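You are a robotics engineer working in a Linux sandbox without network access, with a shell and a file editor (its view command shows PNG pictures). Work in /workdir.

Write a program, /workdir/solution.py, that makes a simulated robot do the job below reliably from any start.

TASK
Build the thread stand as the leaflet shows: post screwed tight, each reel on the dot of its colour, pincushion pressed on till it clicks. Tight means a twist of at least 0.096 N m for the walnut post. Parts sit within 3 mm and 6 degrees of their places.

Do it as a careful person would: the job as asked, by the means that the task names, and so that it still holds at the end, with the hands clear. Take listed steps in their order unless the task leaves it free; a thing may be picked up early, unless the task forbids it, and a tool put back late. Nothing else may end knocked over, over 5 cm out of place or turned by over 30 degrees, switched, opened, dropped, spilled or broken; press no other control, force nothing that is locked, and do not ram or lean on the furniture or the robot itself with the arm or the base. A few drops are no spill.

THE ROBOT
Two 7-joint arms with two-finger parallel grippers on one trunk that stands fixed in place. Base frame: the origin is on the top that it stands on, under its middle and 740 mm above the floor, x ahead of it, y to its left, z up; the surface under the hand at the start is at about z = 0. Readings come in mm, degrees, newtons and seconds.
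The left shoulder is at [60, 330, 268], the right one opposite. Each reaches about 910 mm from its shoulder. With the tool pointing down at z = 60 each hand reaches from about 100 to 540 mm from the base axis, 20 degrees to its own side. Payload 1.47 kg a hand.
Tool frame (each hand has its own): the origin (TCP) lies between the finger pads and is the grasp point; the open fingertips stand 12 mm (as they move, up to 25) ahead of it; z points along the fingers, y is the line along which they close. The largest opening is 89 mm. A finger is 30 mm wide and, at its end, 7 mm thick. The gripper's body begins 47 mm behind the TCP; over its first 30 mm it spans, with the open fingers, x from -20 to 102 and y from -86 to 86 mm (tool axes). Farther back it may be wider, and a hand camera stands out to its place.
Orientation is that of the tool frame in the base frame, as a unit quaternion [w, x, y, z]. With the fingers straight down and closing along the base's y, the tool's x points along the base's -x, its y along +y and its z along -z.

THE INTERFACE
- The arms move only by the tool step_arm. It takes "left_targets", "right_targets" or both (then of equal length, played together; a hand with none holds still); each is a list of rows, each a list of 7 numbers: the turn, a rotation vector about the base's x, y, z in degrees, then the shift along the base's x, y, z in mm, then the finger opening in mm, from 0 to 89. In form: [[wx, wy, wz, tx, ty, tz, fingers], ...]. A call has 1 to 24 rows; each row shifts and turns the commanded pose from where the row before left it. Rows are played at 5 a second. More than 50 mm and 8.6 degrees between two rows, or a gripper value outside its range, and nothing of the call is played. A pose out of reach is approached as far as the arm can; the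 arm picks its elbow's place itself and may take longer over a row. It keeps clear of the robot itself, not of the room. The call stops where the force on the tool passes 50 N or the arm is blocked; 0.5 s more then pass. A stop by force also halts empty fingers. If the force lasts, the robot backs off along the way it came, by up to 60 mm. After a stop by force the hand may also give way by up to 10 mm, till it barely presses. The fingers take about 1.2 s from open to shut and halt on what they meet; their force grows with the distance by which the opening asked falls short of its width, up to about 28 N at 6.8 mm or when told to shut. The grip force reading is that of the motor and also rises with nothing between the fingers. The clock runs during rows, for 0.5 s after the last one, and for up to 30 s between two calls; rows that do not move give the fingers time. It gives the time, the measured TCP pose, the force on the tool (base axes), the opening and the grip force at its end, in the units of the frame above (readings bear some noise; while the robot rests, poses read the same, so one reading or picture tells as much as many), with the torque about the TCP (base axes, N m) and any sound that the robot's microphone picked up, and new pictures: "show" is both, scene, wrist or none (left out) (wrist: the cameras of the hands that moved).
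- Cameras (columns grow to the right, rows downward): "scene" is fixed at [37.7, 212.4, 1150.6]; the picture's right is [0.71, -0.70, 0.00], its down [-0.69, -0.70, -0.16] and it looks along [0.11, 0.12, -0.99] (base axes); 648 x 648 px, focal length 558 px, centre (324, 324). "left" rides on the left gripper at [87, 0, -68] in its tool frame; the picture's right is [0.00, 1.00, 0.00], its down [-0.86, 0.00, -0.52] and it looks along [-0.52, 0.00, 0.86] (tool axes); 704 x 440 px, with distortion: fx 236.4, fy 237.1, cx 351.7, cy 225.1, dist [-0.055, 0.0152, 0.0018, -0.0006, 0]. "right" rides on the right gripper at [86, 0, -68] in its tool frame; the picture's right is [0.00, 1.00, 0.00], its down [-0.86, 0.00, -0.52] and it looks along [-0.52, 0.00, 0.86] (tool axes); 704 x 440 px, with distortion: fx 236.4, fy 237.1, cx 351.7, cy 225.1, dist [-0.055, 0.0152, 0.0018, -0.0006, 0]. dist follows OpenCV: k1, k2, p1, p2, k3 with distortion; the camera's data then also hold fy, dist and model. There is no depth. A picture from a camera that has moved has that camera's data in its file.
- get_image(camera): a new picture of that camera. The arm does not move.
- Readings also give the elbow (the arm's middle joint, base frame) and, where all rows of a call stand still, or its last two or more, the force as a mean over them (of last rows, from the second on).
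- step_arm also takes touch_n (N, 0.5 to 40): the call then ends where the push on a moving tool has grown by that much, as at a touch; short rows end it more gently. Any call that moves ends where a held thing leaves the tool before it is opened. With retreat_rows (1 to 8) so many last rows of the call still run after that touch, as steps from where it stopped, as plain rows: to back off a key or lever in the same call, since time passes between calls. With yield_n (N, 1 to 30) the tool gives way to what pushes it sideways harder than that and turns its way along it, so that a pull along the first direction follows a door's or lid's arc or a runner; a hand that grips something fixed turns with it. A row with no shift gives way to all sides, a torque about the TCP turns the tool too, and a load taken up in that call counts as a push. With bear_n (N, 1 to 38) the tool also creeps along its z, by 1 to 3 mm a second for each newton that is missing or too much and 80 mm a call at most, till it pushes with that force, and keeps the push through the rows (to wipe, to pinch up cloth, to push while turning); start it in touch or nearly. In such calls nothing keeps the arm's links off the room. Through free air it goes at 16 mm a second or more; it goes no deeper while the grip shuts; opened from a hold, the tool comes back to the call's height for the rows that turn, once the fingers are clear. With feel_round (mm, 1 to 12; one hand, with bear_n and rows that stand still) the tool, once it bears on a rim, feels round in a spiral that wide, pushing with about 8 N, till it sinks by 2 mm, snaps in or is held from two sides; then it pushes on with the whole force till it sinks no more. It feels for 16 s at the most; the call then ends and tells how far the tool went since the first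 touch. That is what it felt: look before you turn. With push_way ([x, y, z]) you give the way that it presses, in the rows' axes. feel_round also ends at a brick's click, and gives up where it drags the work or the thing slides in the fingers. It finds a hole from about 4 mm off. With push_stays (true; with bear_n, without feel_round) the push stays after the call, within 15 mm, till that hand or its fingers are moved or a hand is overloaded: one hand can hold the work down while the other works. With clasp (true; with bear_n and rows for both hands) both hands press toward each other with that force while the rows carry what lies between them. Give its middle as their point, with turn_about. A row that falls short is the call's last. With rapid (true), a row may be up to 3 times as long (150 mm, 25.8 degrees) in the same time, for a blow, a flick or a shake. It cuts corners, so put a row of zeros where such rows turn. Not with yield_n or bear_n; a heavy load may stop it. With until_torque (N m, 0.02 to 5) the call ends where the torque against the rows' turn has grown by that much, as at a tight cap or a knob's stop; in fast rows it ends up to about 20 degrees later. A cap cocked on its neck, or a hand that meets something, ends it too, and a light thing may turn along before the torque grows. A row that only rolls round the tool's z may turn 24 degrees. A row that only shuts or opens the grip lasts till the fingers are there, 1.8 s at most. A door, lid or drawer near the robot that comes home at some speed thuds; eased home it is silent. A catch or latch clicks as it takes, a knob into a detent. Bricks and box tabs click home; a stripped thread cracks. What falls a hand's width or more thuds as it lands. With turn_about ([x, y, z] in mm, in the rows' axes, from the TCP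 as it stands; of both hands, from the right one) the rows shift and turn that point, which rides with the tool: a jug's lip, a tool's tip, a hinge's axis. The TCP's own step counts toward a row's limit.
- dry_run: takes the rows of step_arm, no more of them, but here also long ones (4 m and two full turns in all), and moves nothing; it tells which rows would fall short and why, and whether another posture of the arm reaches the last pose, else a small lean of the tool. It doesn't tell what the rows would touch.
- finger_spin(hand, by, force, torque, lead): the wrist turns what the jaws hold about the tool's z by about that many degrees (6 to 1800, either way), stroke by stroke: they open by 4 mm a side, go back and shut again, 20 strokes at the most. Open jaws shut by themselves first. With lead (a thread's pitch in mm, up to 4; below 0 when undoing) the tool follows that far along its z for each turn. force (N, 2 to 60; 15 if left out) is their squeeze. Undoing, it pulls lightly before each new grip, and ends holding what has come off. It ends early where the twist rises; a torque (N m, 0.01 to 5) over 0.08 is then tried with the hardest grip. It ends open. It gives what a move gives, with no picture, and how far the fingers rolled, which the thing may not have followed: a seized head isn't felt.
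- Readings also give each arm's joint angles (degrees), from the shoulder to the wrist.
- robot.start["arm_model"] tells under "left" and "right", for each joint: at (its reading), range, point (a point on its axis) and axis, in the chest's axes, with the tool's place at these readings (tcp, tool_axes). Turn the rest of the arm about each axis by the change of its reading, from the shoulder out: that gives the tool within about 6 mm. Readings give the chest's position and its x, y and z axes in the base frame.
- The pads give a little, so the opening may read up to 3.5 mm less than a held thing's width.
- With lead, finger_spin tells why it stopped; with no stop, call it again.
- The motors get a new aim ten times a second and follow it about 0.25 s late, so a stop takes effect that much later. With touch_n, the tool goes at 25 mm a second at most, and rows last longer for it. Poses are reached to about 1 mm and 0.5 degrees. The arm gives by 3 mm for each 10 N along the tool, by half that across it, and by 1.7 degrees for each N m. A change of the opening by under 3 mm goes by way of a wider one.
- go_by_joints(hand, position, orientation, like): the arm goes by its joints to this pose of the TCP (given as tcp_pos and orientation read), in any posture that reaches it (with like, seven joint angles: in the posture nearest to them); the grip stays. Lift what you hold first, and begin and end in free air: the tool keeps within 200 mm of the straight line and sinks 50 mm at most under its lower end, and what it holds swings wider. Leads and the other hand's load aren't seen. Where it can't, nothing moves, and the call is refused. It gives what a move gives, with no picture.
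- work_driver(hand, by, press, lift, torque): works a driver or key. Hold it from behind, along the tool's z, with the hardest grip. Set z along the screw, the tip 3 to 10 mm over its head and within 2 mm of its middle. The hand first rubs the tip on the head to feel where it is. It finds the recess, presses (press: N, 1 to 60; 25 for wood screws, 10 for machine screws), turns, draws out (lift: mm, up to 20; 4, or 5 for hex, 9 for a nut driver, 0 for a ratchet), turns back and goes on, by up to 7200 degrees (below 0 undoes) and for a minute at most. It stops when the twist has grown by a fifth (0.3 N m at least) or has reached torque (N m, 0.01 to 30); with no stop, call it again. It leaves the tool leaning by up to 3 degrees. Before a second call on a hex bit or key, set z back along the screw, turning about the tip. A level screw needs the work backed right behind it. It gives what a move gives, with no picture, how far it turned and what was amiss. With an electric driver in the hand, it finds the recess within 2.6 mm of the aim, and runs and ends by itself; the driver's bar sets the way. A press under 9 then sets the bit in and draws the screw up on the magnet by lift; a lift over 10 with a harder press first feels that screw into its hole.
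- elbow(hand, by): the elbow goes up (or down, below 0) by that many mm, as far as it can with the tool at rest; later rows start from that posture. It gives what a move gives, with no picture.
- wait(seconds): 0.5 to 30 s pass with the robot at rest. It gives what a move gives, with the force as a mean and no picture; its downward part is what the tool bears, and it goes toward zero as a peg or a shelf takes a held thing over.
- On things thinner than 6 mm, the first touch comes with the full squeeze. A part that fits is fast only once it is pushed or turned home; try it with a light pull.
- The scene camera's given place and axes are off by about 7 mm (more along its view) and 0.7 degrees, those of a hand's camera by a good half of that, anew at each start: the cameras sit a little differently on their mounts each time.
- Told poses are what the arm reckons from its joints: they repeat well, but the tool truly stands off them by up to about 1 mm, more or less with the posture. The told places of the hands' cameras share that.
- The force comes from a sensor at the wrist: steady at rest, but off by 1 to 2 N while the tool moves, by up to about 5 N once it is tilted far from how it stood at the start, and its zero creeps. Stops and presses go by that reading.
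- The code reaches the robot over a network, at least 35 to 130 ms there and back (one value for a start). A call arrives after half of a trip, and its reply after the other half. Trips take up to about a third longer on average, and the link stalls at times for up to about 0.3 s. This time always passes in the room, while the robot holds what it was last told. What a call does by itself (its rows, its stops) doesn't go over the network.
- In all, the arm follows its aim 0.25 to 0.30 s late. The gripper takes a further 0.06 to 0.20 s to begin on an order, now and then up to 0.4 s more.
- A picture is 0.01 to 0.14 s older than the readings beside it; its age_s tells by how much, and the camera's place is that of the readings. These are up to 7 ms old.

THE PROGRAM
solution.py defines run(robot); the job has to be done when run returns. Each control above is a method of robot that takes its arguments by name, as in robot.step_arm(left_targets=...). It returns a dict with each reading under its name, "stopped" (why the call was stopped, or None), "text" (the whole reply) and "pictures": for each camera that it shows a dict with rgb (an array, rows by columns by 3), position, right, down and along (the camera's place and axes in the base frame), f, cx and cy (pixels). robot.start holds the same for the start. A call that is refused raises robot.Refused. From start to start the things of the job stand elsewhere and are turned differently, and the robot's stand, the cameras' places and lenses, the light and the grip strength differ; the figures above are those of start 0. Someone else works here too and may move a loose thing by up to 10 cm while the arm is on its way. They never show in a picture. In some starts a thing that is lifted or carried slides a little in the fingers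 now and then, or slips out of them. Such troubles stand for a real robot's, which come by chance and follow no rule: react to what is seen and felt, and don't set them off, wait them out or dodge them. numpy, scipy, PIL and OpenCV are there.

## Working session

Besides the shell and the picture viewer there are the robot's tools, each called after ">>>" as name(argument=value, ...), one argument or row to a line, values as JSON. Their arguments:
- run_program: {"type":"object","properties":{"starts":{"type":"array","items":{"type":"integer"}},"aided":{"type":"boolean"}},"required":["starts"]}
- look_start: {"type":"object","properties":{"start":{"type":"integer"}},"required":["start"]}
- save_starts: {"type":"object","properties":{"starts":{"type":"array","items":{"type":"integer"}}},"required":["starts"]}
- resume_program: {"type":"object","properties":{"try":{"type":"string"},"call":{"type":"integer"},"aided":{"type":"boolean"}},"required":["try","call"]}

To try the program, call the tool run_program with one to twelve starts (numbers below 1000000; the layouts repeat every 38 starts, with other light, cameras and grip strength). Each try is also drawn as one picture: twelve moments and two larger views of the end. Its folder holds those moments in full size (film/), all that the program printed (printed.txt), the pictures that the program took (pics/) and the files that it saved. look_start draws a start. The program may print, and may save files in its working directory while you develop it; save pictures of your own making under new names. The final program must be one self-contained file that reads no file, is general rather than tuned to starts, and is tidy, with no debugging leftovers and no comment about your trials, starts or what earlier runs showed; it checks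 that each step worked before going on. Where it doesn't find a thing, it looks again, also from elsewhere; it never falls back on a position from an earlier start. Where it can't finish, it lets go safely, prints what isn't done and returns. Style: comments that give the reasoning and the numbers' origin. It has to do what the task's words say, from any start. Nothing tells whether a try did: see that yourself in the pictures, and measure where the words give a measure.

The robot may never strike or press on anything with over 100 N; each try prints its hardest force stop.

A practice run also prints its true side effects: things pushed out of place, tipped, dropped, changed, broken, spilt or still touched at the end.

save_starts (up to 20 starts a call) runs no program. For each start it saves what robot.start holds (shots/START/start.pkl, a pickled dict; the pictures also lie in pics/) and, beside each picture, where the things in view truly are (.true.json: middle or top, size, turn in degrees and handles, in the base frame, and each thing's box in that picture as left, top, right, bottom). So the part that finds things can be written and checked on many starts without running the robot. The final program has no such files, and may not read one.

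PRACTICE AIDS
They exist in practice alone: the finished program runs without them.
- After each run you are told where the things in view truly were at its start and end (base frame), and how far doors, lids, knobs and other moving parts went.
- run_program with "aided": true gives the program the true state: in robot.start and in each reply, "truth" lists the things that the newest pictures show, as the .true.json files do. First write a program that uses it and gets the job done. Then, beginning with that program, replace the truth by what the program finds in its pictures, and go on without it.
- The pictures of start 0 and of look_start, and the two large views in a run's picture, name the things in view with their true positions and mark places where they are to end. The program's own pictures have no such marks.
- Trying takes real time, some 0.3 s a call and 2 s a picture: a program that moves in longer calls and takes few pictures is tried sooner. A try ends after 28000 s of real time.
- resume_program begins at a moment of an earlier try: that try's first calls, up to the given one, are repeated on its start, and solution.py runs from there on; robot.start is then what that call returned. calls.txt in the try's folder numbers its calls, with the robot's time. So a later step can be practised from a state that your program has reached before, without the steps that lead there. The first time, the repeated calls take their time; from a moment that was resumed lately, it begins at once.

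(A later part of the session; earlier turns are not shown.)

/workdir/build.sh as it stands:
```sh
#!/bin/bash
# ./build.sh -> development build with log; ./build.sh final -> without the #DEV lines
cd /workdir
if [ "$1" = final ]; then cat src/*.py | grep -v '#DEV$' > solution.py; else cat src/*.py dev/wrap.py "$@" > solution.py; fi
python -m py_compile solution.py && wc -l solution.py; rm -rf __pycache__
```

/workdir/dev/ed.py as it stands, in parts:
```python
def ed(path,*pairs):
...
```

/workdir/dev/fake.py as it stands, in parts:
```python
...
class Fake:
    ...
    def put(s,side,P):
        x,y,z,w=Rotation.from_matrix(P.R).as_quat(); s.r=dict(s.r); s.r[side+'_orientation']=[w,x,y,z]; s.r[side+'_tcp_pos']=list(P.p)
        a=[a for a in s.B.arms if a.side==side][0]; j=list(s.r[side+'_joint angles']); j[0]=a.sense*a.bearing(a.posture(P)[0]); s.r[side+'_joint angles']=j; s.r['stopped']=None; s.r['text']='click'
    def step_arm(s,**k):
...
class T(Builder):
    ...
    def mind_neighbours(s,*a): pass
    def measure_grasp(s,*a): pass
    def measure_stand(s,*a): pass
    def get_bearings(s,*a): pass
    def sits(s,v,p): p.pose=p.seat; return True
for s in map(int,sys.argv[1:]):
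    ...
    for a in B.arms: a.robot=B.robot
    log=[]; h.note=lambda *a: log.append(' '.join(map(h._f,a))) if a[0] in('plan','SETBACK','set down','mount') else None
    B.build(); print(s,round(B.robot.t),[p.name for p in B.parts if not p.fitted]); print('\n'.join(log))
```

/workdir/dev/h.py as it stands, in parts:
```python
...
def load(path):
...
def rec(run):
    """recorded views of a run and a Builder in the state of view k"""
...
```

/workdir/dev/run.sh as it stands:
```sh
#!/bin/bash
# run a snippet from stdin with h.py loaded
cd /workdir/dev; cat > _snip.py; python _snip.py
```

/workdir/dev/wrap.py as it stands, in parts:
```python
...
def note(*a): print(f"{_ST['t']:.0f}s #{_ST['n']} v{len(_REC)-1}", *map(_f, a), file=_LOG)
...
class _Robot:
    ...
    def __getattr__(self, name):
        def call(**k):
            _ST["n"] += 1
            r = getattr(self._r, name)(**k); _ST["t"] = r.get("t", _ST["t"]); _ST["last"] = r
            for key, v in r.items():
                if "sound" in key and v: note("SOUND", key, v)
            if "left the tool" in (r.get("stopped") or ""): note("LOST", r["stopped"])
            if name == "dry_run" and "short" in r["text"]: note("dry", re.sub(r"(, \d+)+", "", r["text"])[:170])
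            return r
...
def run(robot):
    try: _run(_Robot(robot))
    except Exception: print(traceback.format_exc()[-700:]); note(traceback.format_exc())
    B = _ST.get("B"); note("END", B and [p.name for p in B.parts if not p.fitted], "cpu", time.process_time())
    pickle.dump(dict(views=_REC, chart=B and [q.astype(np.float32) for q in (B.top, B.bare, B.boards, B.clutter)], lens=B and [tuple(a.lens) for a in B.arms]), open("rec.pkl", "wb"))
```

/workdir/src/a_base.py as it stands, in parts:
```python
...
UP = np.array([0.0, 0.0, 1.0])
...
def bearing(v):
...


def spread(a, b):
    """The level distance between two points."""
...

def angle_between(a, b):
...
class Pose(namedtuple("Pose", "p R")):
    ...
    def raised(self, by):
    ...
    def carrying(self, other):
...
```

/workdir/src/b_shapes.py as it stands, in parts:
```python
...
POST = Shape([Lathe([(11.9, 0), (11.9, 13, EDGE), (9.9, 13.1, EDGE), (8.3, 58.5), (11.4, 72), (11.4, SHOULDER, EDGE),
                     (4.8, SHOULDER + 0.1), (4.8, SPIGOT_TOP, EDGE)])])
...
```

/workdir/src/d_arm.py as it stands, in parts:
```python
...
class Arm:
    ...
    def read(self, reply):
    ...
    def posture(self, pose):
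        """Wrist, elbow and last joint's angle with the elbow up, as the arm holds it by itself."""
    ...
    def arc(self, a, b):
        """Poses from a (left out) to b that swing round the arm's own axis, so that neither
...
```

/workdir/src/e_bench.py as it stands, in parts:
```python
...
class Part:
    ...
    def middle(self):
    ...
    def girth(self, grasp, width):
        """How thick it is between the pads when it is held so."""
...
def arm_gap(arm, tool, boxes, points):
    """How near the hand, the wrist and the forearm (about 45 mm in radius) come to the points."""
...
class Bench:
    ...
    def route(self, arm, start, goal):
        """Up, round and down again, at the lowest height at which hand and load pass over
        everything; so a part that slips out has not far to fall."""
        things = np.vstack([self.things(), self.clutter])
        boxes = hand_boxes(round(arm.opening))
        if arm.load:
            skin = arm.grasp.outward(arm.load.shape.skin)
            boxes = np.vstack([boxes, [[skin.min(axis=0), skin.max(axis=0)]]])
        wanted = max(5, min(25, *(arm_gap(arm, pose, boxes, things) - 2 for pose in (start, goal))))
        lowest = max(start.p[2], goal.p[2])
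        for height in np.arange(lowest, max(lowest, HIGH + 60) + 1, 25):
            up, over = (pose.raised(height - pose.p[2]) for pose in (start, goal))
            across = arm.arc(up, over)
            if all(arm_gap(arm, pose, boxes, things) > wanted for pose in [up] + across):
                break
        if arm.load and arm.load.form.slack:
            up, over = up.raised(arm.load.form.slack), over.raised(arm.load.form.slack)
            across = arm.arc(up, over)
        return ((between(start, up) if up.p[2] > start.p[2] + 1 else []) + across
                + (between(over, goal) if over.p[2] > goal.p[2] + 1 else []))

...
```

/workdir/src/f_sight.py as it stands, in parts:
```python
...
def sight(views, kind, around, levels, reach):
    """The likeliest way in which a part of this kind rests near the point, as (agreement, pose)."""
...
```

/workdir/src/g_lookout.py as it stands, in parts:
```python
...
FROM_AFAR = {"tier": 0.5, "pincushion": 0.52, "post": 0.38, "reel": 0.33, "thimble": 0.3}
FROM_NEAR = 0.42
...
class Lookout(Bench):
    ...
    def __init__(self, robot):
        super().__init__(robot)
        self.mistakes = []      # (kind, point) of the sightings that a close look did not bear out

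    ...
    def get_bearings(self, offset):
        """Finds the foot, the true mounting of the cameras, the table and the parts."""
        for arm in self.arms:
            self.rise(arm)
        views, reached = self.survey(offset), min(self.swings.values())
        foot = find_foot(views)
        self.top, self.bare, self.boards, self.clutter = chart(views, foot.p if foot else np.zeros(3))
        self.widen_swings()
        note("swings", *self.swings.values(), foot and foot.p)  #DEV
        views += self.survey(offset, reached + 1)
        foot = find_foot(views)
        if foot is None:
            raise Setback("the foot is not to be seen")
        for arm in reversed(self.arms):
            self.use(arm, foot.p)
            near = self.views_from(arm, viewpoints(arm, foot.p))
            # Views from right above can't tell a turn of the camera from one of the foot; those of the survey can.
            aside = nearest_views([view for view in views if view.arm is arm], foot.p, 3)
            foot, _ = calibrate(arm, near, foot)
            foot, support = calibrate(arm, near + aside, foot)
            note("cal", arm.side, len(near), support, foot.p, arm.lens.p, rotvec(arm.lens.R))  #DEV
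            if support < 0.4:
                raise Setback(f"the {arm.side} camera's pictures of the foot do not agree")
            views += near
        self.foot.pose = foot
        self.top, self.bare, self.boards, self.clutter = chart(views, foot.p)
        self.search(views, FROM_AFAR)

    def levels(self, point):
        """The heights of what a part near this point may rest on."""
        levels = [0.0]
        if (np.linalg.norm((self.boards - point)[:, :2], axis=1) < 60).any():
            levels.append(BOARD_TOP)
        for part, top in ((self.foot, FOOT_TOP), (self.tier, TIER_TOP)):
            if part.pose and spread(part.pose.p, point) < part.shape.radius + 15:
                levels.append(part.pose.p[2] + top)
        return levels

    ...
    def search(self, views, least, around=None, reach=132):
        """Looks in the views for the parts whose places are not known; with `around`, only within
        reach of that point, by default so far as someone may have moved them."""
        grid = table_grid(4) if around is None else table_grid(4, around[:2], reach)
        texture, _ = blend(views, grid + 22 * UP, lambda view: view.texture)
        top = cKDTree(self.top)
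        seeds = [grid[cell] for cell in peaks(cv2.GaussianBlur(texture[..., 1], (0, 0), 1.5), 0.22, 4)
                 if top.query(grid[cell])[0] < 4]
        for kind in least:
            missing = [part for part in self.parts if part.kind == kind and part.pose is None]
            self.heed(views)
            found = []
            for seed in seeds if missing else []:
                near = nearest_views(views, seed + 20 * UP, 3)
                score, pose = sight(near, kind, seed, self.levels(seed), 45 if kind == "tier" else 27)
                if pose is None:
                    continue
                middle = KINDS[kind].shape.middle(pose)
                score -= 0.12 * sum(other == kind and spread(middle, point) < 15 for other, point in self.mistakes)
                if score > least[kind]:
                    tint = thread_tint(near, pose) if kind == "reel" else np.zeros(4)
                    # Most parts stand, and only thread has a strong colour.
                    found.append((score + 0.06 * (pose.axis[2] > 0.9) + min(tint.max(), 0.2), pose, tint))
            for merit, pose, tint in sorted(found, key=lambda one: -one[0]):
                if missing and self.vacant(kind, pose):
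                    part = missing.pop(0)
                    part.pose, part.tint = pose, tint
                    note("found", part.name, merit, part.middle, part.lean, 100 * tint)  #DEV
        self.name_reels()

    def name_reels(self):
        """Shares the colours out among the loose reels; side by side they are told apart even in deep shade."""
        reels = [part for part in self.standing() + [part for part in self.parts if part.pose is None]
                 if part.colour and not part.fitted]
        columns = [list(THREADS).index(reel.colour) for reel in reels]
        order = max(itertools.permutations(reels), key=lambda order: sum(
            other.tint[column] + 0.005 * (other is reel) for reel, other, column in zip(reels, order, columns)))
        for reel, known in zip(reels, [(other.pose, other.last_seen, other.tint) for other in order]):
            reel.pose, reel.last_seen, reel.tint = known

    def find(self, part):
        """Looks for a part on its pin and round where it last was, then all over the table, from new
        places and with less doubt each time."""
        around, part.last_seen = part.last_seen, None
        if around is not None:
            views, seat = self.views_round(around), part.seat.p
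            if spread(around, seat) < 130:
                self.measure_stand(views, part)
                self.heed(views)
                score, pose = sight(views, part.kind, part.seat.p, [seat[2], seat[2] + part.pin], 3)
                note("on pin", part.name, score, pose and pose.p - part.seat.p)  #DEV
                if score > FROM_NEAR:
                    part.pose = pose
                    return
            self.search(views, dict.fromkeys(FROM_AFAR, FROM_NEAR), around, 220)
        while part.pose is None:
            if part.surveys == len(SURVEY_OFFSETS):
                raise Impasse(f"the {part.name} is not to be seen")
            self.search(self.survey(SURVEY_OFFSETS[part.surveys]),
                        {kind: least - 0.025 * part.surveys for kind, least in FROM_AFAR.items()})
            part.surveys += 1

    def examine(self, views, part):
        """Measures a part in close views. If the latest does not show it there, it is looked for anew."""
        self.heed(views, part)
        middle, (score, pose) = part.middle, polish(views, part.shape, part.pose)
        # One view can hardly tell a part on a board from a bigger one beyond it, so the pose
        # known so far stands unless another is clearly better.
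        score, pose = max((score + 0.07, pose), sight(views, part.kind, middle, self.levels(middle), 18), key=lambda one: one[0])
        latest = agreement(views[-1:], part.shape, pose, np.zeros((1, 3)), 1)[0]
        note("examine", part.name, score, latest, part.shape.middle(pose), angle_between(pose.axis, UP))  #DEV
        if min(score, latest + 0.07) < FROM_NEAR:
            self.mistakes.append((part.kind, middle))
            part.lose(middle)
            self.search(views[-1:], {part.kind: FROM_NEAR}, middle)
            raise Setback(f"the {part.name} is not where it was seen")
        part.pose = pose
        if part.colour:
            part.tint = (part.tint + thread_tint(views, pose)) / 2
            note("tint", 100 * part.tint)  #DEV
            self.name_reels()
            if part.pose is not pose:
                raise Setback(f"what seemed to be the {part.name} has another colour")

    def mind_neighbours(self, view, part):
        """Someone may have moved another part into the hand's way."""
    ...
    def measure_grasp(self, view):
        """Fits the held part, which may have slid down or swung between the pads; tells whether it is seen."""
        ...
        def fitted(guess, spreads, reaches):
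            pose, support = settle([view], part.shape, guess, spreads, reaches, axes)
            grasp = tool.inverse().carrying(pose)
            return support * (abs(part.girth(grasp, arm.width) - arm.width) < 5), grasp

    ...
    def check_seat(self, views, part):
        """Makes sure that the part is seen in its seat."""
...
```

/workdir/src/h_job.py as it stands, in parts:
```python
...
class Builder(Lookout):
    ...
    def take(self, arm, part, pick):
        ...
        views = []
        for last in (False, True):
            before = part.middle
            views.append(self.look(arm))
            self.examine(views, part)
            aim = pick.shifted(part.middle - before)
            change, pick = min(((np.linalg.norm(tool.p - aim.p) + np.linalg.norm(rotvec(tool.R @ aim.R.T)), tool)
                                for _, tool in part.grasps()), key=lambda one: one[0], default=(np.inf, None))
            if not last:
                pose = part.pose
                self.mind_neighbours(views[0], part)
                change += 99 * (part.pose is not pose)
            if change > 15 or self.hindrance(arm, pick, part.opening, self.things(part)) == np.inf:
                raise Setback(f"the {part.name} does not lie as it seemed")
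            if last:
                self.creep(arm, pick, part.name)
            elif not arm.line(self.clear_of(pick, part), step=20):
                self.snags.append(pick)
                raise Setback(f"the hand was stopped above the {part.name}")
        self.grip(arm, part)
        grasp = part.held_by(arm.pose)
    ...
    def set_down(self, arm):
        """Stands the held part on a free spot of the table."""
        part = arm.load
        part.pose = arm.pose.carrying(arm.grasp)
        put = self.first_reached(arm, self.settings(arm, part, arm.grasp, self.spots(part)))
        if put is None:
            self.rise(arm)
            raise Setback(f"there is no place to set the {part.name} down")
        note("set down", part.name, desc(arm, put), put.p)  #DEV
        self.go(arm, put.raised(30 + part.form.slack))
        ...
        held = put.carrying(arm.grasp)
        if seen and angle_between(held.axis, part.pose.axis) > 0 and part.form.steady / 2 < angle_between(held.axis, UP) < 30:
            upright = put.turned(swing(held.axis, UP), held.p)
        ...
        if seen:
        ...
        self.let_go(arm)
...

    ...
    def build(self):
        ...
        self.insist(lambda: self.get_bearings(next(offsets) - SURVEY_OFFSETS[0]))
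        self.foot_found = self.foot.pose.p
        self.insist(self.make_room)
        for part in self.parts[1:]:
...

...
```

```bash
cd /workdir/dev; python - <<'E'
from ed import ed
ed('h_job.py','seen and angle_between(held.axis, part.pose.axis) > 0 and part.form','seen and part.form',
'''            if not last:
                pose = part.pose
                self.mind_neighbours(views[0], part)
                change += 99 * (part.pose is not pose)
''','''            if not last:
                self.mind_neighbours(views[0], part)
''','''        self.foot_found = self.foot.pose.p
''','')
ed('e_bench.py',
'''        if arm.load and arm.load.form.slack:
            up, over = up.raised(arm.load.form.slack), over.raised(arm.load.form.slack)
            across = arm.arc(up, over)
''','',
'''        lowest = max(start.p[2], goal.p[2])
''','''        slack = arm.load.form.slack if arm.load else 0
        lowest = max(start.p[2] + slack, goal.p[2])
''','if all(arm_gap(arm, pose, boxes, things) > wanted for pose in [up] + across):','if all(arm_gap(arm, pose.raised(-slack), boxes, things) > wanted for pose in [up] + across):')
ed('g_lookout.py',
'''        self.name_reels()

    def name_reels''','''
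    def name_reels''',
'''        self.search(views, FROM_AFAR)

    def levels(self, point):
        """The heights of what a part near this point may rest on."""''','''        self.search(views, FROM_AFAR)
        self.name_reels()

    def levels(self, point, kind):
        """The heights of what a part near this point may rest on."""''',
'if part.pose and spread(part.pose.p, point) <','if part.pose and part.kind != kind and spread(part.pose.p, point) <',
'self.levels(seed)','self.levels(seed, kind)',
'''        score, pose = max((score + 0.07, pose), sight(views, part.kind, middle, self.levels(middle), 18), key=lambda one: one[0])
''','''        other = sight(views, part.kind, middle, self.levels(middle, part.kind), 18)
        score, pose = max((max(score, 0) + 0.07, pose), other, key=lambda one: one[0])
''',
'''            self.search(views, dict.fromkeys(FROM_AFAR, FROM_NEAR), around, 220)
''','''            self.search(views, dict.fromkeys(FROM_AFAR, FROM_NEAR), around, 220)
            self.name_reels()
''',
'''            part.surveys += 1
''','''            self.name_reels()
            part.surveys += 1
''',
'''            self.search(views[-1:], {part.kind: FROM_NEAR}, middle)
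''','''            self.search(views[-1:], {part.kind: FROM_NEAR}, middle)
            self.name_reels()
''',
'''        self.foot.pose = foot
''','''        self.foot.pose, self.foot_found = foot, foot.p
''',
'''        self.mistakes = [] ''','''        self.foot_found = None  # where the foot first stood
        self.mistakes = [] ''',
'support * (abs(part.girth(grasp, arm.width) - arm.width) < 5), grasp','support * (arm.width > 3 and abs(part.girth(grasp, arm.width) - arm.width) < 5), grasp',
)
s=open('fake.py').read()
s=s.replace("def measure_grasp(s,*a): pass","def measure_grasp(s,*a): return True").replace("def get_bearings(s,*a): pass","def get_bearings(s,*a): s.foot_found=s.foot.pose.p; s.robot.cur=s.foot").replace("def sits(s,v,p): p.pose=p.seat; return True","def check_seat(s,v,p): p.pose=p.seat").replace("s.r['text']='click'","s.r['text']='heard click'").replace("'mount')","'mount','drag')").replace("j[0]=a.sense*a.bearing(a.posture(P)[0]);","j[0]=a.sense*a.bearing(a.posture(P)[0]); j[4]=0; j[5]=80;")
open('fake.py','w').write(s)
s=open('wrap.py').read()
s=s.replace('''            if "left the tool" in (r.get("stopped") or ""): note("LOST", r["stopped"])
''','''            B = _ST.get("B")
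            for a in B.arms if B and name not in ("dry_run", "get_image") else []:
                w = r[a.side + "_gripper_width"]
                if a.load and abs(w - a.width) > 1.2: note("WIDTH", a.load.name, a.width, w, np.array(r[a.side + "_tcp_pos"]), (r.get("stopped") or "")[:90])
            for l in r["text"].split("\\n"):
                if "heard" in l: note("SOUND", l)
''').replace('''            for key, v in r.items():
                if "sound" in key and v: note("SOUND", key, v)
''','')
open('wrap.py','w').write(s)
E
(python fake.py 5 | cut -c1-150 &  python fake.py 25 | cut -c1-150; wait); ./run.sh <<'E'
from h import *
import time
tiles=[]
for run,ks in (('010_start0',(25,)),('010_start6',(25,)),('010_start22',(22,50,53)),('010_start16',(25,))):
    B,at,D=rec(run)
    for k in ks:
        v=at(k); a=v.arm; t=time.time(); ok=B.measure_grasp(v); P=v.tool.carrying(a.grasp)
        print(run,k,ok,POST.middle(P),angle_between(P.axis,UP),[ (t['centre'],t['tilt']) for t in v.rec['truth'] if 'post' in t['name']],time.time()-t)
for run,ks in (('010_start14',(24,30,35,57,62,67,72)),('010_start36',(67,72,81,96))):
    B,at,D=rec(run)
    for k in ks:
        v=at(k); p=next(p for p in B.parts if not p.fitted)
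        try: B.check_seat([v],p)
        except Setback as e: print('FAIL',e)
E
```

```text
25 375 []
drag left r595 roll77 t0 [39.5 14.4 0.0] 152.69
plan post right True 0.73 r309 roll72 t-10
mount post r200 roll-28 t-10
plan green reel left True 0.78 r229 roll41 t-10
mount green reel r637 roll41 t-10
plan blue reel right True 1.29 r533 roll132 t-18
mount blue reel r249 roll18 t-18
plan red reel left True 0.64 r516 roll-102 t-10
mount red reel r549 roll-115 t-10
plan yellow reel left True 1.35 r415 roll63 t0
mount yellow reel r616 roll77 t0
plan tier right True 1.62 r159 roll-8 t-28
mount tier r201 roll-71 t-28
plan thimble right True 1.67 r459 roll-79 t0
mount thimble r182 roll53 t0
plan thimble right True 1.93 r580 roll-127 t-10
mount thimble r223 roll32 t-10
plan pincushion right True 0.29 r396 roll93 t0
mount pincushion r198 roll-28 t0
5 385 []
drag left r596 roll77 t0 [39.5 14.4 0.0] 152.92
plan post right True 0.73 r310 roll72 t-10
mount post r200 roll-28 t-10
plan green reel left True 0.59 r485 roll68 t-10
mount green reel r636 roll51 t-10
plan blue reel right True 0.59 r437 roll-46 t-10
mount blue reel r247 roll-2 t-10
plan red reel left True 0.64 r242 roll66 t-10
mount red reel r549 roll-115 t-10
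plan yellow reel left True 1.37 r434 roll61 t0
mount yellow reel r616 roll77 t0
plan tier right True 1.61 r157 roll35 t-28
mount tier r206 roll-27 t-28
plan thimble left True 0.93 r350 roll60 t0
mount thimble r632 roll-36 t0
plan thimble left True 0.93 r497 roll92 t0
mount thimble r553 roll-38 t0
plan pincushion right True 0.29 r322 roll89 t0
mount pincushion r198 roll-28 t0
grasp post 0.74 0.74 22.70 [1.6 -0.7 -0.4] [2.6 -0.0 -1.0]
010_start0 25 True [243.78 202.94 141.07] 2.6880944919699363 [([245.0, 201.0, 142.0], 3)] 0.10972404479980469
grasp post 0.00 0.64 9.70 [-0.5 1.1 -36.7] [-0.5 -0.7 -0.7]
010_start6 25 True [195.22 147.56 104.75] 0.7205312626612391 [([197.0, 149.0, 106.0], 1)] 1.5142295360565186
grasp post 0.00 0.92 9.70 [0.8 -0.1 -41.2] [-0.8 0.7 -0.0]
010_start22 22 True [487.6  -41.66  99.89] 1.1184699532546252 [([489.0, -42.0, 103.0], 1)] 1.2485980987548828
grasp post 0.59 0.59 22.80 [-0.4 -0.5 0.2] [-0.7 -0.0 0.3]
010_start22 50 True [429.99 109.95  86.59] 0.9806388806229309 [([432.0, 110.0, 84.0], 2)] 0.0702669620513916
grasp post 0.73 0.73 22.80 [-0.4 -0.5 1.2] [0.2 -0.0 -0.2]
010_start22 53 True [430.66 109.83  87.47] 0.20683281280436824 [([432.0, 109.0, 88.0], 0)] 0.06694960594177246
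grasp post 0.70 0.70 22.70 [0.2 -1.7 -0.2] [-0.8 -0.0 0.2]
010_start16 25 True [247.37 197.34 140.54] 0.8728992592792713 [([246.0, 198.0, 141.0], 1)] 0.06741619110107422
stand foot 0.87 [0.1 -0.0 -0.2] [-0.1 0.2 0.1]
sits post 0.65 [0.1 0.2 -0.0] [-0.0 0.0 0.0]
stand foot 0.90 [-0.3 -0.3 -0.7] [-0.2 -0.1 -0.1]
sits green reel 0.86 [0.5 -0.5 0.1] [-0.0 0.0 -0.0]
stand foot 0.88 [0.1 -0.1 0.1] [0.0 -0.1 -0.1]
sits blue reel 0.82 [-0.4 0.2 0.6] [-0.0 0.0 0.0]
stand foot 0.78 [0.0 -0.2 -0.3] [-0.0 0.0 -0.0]
sits tier 0.75 [0.5 0.8 -0.4] [-0.0 0.0 -0.2]
stand tier 0.72 [-0.1 -0.2 -0.1] [-0.0 0.0 -0.5]
sits thimble 0.56 [-0.3 0.9 0.1] [-0.0 0.0 -0.0]
stand tier 0.75 [-0.3 0.0 -0.8] [-0.1 0.0 0.0]
sits thimble 0.61 [0.9 -0.6 0.2] [0.0 0.0 -0.0]
stand tier 0.82 [0.2 -0.1 -0.4] [-0.0 0.1 0.0]
sits pincushion 0.83 [-1.0 -0.5 -0.1] [-0.0 0.0 0.0]
stand tier 0.71 [0.0 -0.0 0.1] [-0.0 0.1 -0.1]
sits thimble 0.07 [-0.2 -0.0 0.6] [0.0 -0.0 -0.0]
FAIL the thimble is not seen in its seat
stand tier 0.76 [-0.3 -0.1 0.1] [-0.0 0.1 0.0]
sits thimble 0.01 [0.6 0.8 -0.1] [0.0 0.0 -0.0]
FAIL the thimble is not seen in its seat
stand tier 0.76 [0.9 -0.1 -0.0] [-0.0 0.0 -0.0]
sits pincushion 0.76 [-0.4 -0.6 -0.5] [-1.9 -5.1 0.4]
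stand tier 0.75 [0.5 0.4 -0.1] [-0.0 0.1 0.0]
sits pincushion 0.72 [-0.1 -0.7 -0.6] [-1.9 -5.4 -0.2]
```

```bash
cd /workdir; ./build.sh; cat > dev/sum.py <<'E'
import sys,glob,re
for d in sorted(glob.glob(f'/workdir/runs/{sys.argv[1]}_start*'),key=lambda d:int(d.split('start')[1])):
    try: L=open(d+'/log.txt').read().split('\n')
    except FileNotFoundError: print(d,'no log'); continue
    s=int(d.split('start')[1]); print('==',s,f'(L{s%38})',[l for l in L if ' END ' in l][0][:110] if any(' END ' in l for l in L) else 'no end')
    for l in L:
        if re.search(r' (SETBACK|IMPASSE|WIDTH|Traceback|straighten|stand anew|pull|touch)',l) or ('SOUND' in l and 'snap' not in l): print('   ',re.sub(r' #\d+','',l).replace('SETBACK ','! ')[:int(sys.argv[2]) if len(sys.argv)>2 else 130])
E
```

```text
1881 solution.py
```

>>> run_program(
  starts=[6,22,5,25,2,11,18,28,35,4,1,33],
  aided=true,
)

```text
start 6: the simulator could not run this start; take another

start 22: the simulator could not run this start; take another

start 5: the simulator could not run this start; take another

start 25: the simulator could not run this start; take another

start 2: the simulator could not run this start; take another

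start 11: the program did not end by itself; ended at 152 s after 118 calls; force stops 0; side effects: none; picture: runs/011_start11/film.png
truly, at the start (base frame, mm): iron stand foot middle [208.0, 158.0, 33.0], turned -89.0 degrees; cotton reel middle [388.0, 548.0, 21.0], turned 121.0 degrees; cotton reel middle [125.0, 709.0, 21.0], turned -7.0 degrees; cotton reel middle [308.0, 474.0, 21.0], turned -154.0 degrees; cotton reel middle [333.0, 391.0, 21.0], turned 167.0 degrees; round tier middle [181.0, -20.0, 21.0], turned -90.0 degrees; steel thimble middle [203.0, 610.0, 9.0], turned -64.0 degrees; steel thimble middle [2.0, 558.0, 11.0], turned -55.0 degrees; walnut post middle [151.0, -225.0, 64.0], turned -90.0 degrees; pincushion middle [261.0, -138.0, 22.0], turned -171.0 degrees; thread stand leaflet middle [564.0, 137.0, 133.0], turned -92.0 degrees; gingham napkin middle [509.0, -247.0, 20.0], its own corners [[414.0, -195.0, 1.0], [452.0, -293.0, 1.0], [515.0, -372.0, 1.0], [627.0, -192.0, 2.0]], 23% lying open; tier board middle [181.0, -105.0, 10.0], turned -90.0 degrees; spool board middle [155.0, 430.0, 4.0], turned -90.0 degrees
truly, at the end (base frame, mm): iron stand foot middle [208.0, 158.0, 33.0], turned -89.0 degrees; cotton reel middle [388.0, 548.0, 21.0], turned 121.0 degrees; cotton reel middle [125.0, 709.0, 21.0], turned -7.0 degrees; cotton reel middle [308.0, 474.0, 21.0], turned -154.0 degrees; cotton reel middle [333.0, 391.0, 21.0], turned 167.0 degrees; round tier middle [181.0, -20.0, 21.0], turned -90.0 degrees; steel thimble middle [203.0, 610.0, 9.0], turned -64.0 degrees; steel thimble middle [2.0, 558.0, 11.0], turned -55.0 degrees; walnut post middle [151.0, -225.0, 64.0], turned -90.0 degrees; pincushion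 middle [261.0, -138.0, 22.0], turned -171.0 degrees; tier board middle [181.0, -105.0, 10.0], turned -90.0 degrees; thread stand leaflet middle [564.0, 137.0, 133.0], turned -92.0 degrees; spool board middle [155.0, 430.0, 4.0], turned -90.0 degrees

start 18: the simulator could not run this start; take another

start 28: the simulator could not run this start; take another

start 35: the program ran to its end; ended at 1711 s after 1018 calls; force stops 0; side effects: none; picture: runs/011_start35/film.png
truly, at the start (base frame, mm): iron stand foot middle [492.0, -50.0, 33.0], turned 0.0 degrees; cotton reel middle [109.0, 123.0, 21.0], turned -8.0 degrees; cotton reel middle [342.0, -2.0, 21.0], turned -7.0 degrees; cotton reel middle [269.0, 3.0, 21.0], turned -69.0 degrees; cotton reel middle [163.0, -102.0, 29.0], turned -117.0 degrees; round tier middle [820.0, 12.0, 19.0], turned -89.0 degrees; steel thimble middle [132.0, -29.0, 11.0], turned 141.0 degrees; steel thimble middle [66.0, -212.0, 11.0], turned 80.0 degrees; walnut post middle [875.0, -99.0, 64.0], turned 0.0 degrees; pincushion middle [652.0, 45.0, 22.0], turned -13.0 degrees; thread stand leaflet middle [515.0, 312.0, 133.0], turned 1.0 degrees; spool board middle [220.0, -95.0, 4.0], turned 0.0 degrees; tier board middle [755.0, -69.0, 10.0], turned 0.0 degrees
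truly, at the end (base frame, mm): iron stand foot middle [492.0, -53.0, 33.0], turned -2.0 degrees; cotton reel middle [457.0, -86.0, 37.0], turned 79.0 degrees; cotton reel middle [524.0, -88.0, 37.0], turned -96.0 degrees; cotton reel middle [460.0, -18.0, 37.0], turned -19.0 degrees; round tier middle [492.0, -53.0, 109.0], turned 178.0 degrees; steel thimble middle [217.0, 29.0, 11.0], turned 6.0 degrees; steel thimble middle [66.0, -212.0, 11.0], turned 80.0 degrees; walnut post middle [492.0, -53.0, 78.0], turned -7.0 degrees; pincushion middle [652.0, 45.0, 22.0], turned -13.0 degrees
the yellow reel does not find its pin; trying again
the tier is not seen in its seat; trying again
the right arm stopped on its way: stopped in row 1 (right hand): the held thing left the tool; the commanded pose is now the measured one; trying again
the right arm stopped on its way: stopped in row 14 (right hand): the held thing left the tool; the commanded pose is now the measured one; trying again
neither hand can take the thimble; trying again
neither hand can take the thimble; trying again
neither hand can take the thimble; trying again
neither hand can take the thimble; trying again
neither hand can take the thimble; trying again
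the thimble is not where it was seen; trying again
neither hand can take the thimble; trying again
neither hand can take the thimble; trying again
Giving up: the thimble is not to be seen.
Not put on: thimble, thimble, pincushion.

start 4: the simulator could not run this start; take another

start 1: the program ran to its end; ended at 2010 s after 1377 calls; force stops 0; side effects: none; picture: runs/011_start1/film.png
truly, at the start (base frame, mm): iron stand foot middle [245.0, 200.0, 33.0], turned -90.0 degrees; cotton reel middle [340.0, 643.0, 21.0], turned 146.0 degrees; cotton reel middle [316.0, 527.0, 21.0], turned 125.0 degrees; cotton reel middle [84.0, 670.0, 21.0], turned 148.0 degrees; cotton reel middle [286.0, 419.0, 21.0], turned -124.0 degrees; round tier middle [231.0, 30.0, 21.0], turned -90.0 degrees; steel thimble middle [207.0, 673.0, 11.0], turned 91.0 degrees; steel thimble middle [135.0, 614.0, 11.0], turned 43.0 degrees; walnut post middle [201.0, -175.0, 64.0], turned -90.0 degrees; pincushion middle [162.0, -286.0, 22.0], turned -144.0 degrees; thread stand leaflet middle [610.0, 244.0, 133.0], turned -90.0 degrees; tier board middle [231.0, -55.0, 10.0], turned -90.0 degrees; gingham napkin middle [559.0, -197.0, 20.0], its own corners [[464.0, -145.0, 1.0], [502.0, -244.0, 1.0], [565.0, -322.0, 1.0], [677.0, -142.0, 2.0]], 23% lying open; spool board middle [205.0, 480.0, 4.0], turned -90.0 degrees
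truly, at the end (base frame, mm): iron stand foot middle [240.0, 195.0, 33.0], turned -95.0 degrees; cotton reel middle [210.0, 231.0, 37.0], turned -96.0 degrees; cotton reel middle [204.0, 164.0, 37.0], turned 21.0 degrees; round tier middle [241.0, 195.0, 109.0], turned -86.0 degrees; steel thimble middle [238.0, 236.0, 114.0], turned -103.0 degrees; steel thimble middle [244.0, 155.0, 114.0], turned -55.0 degrees; pincushion middle [240.0, 195.0, 143.0], turned -147.0 degrees
the tier is not seen in the hand; trying again
the tier is not seen in the hand; trying again
the tier is not seen in the hand; trying again
the tier is not seen in the hand; trying again
the tier is not seen in the hand; trying again
the tier is not seen in the hand; trying again
the tier is not seen in the hand; trying again
neither hand can take the thimble; trying again
neither hand can take the thimble; trying again
the right arm finds no place to look from; trying again
the pincushion does not lie as it seemed; trying again
there is no place to set the pincushion down; trying again
the thimble is not seen in its seat; trying again
neither hand can take the thimble; trying again
the tier is not where it was; trying again
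the thimble is not where it was seen; trying again
the left arm stopped on its way: it fell short; trying again
neither hand can take the thimble; trying again
the left arm stopped on its way: it fell short; trying again
neither hand can take the thimble; trying again
the left arm stopped on its way: it fell short; trying again
Giving up: the thimble is not to be seen.
Not put on: thimble.

start 33: the program did not end by itself; ended at 148 s after 118 calls; force stops 0; side effects: none; picture: runs/011_start33/film.png
truly, at the start (base frame, mm): iron stand foot middle [245.0, 200.0, 33.0], turned -90.0 degrees; cotton reel middle [321.0, 329.0, 21.0], turned -88.0 degrees; cotton reel middle [176.0, 628.0, 29.0], turned -156.0 degrees; cotton reel middle [302.0, 386.0, 21.0], turned 160.0 degrees; cotton reel middle [75.0, 186.0, 21.0], turned -35.0 degrees; round tier middle [231.0, 30.0, 21.0], turned -90.0 degrees; steel thimble middle [316.0, 495.0, 11.0], turned -160.0 degrees; walnut post middle [201.0, -175.0, 64.0], turned -90.0 degrees; pincushion middle [78.0, -213.0, 22.0], turned 32.0 degrees; thread stand leaflet middle [605.0, 220.0, 133.0], turned -93.0 degrees; spool board middle [205.0, 480.0, 4.0], turned -90.0 degrees; tier board middle [231.0, -55.0, 10.0], turned -90.0 degrees; gingham napkin middle [559.0, -197.0, 20.0], its own corners [[464.0, -145.0, 1.0], [502.0, -244.0, 1.0], [565.0, -322.0, 1.0], [677.0, -142.0, 2.0]], 23% lying open
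truly, at the end (base frame, mm): iron stand foot middle [245.0, 200.0, 33.0], turned -90.0 degrees; cotton reel middle [321.0, 329.0, 21.0], turned -88.0 degrees; cotton reel middle [176.0, 628.0, 29.0], turned -156.0 degrees; cotton reel middle [75.0, 186.0, 21.0], turned -35.0 degrees; round tier middle [231.0, 30.0, 21.0], turned -90.0 degrees; steel thimble middle [58.0, 584.0, 11.0], turned 52.0 degrees; steel thimble middle [316.0, 495.0, 11.0], turned -160.0 degrees; walnut post middle [201.0, -175.0, 64.0], turned -90.0 degrees; pincushion middle [78.0, -213.0, 22.0], turned 32.0 degrees; tier board middle [231.0, -55.0, 10.0], turned -90.0 degrees; thread stand leaflet middle [605.0, 220.0, 133.0], turned -93.0 degrees; spool board middle [205.0, 480.0, 4.0], turned -90.0 degrees
```

```bash
cd /workdir; wc -l src/*.py; ls runs | tail -20; cat runs/011_start11/printed.txt | tail -20; free -m
```

```text
  119 src/a_base.py
  157 src/b_shapes.py
  196 src/c_view.py
  158 src/d_arm.py
  341 src/e_bench.py
  204 src/f_sight.py
  272 src/g_lookout.py
  389 src/h_job.py
 1836 total
009_start22
009_start6
010_start0
010_start14
010_start16
010_start22
010_start36
010_start6
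011_start1
011_start11
011_start18
011_start2
011_start22
011_start25
011_start28
011_start33
011_start35
011_start4
011_start5
011_start6
               total        used        free      shared  buff/cache   available
Mem:            3984         347        3604          13         257        3637
Swap:              0           0           0
```

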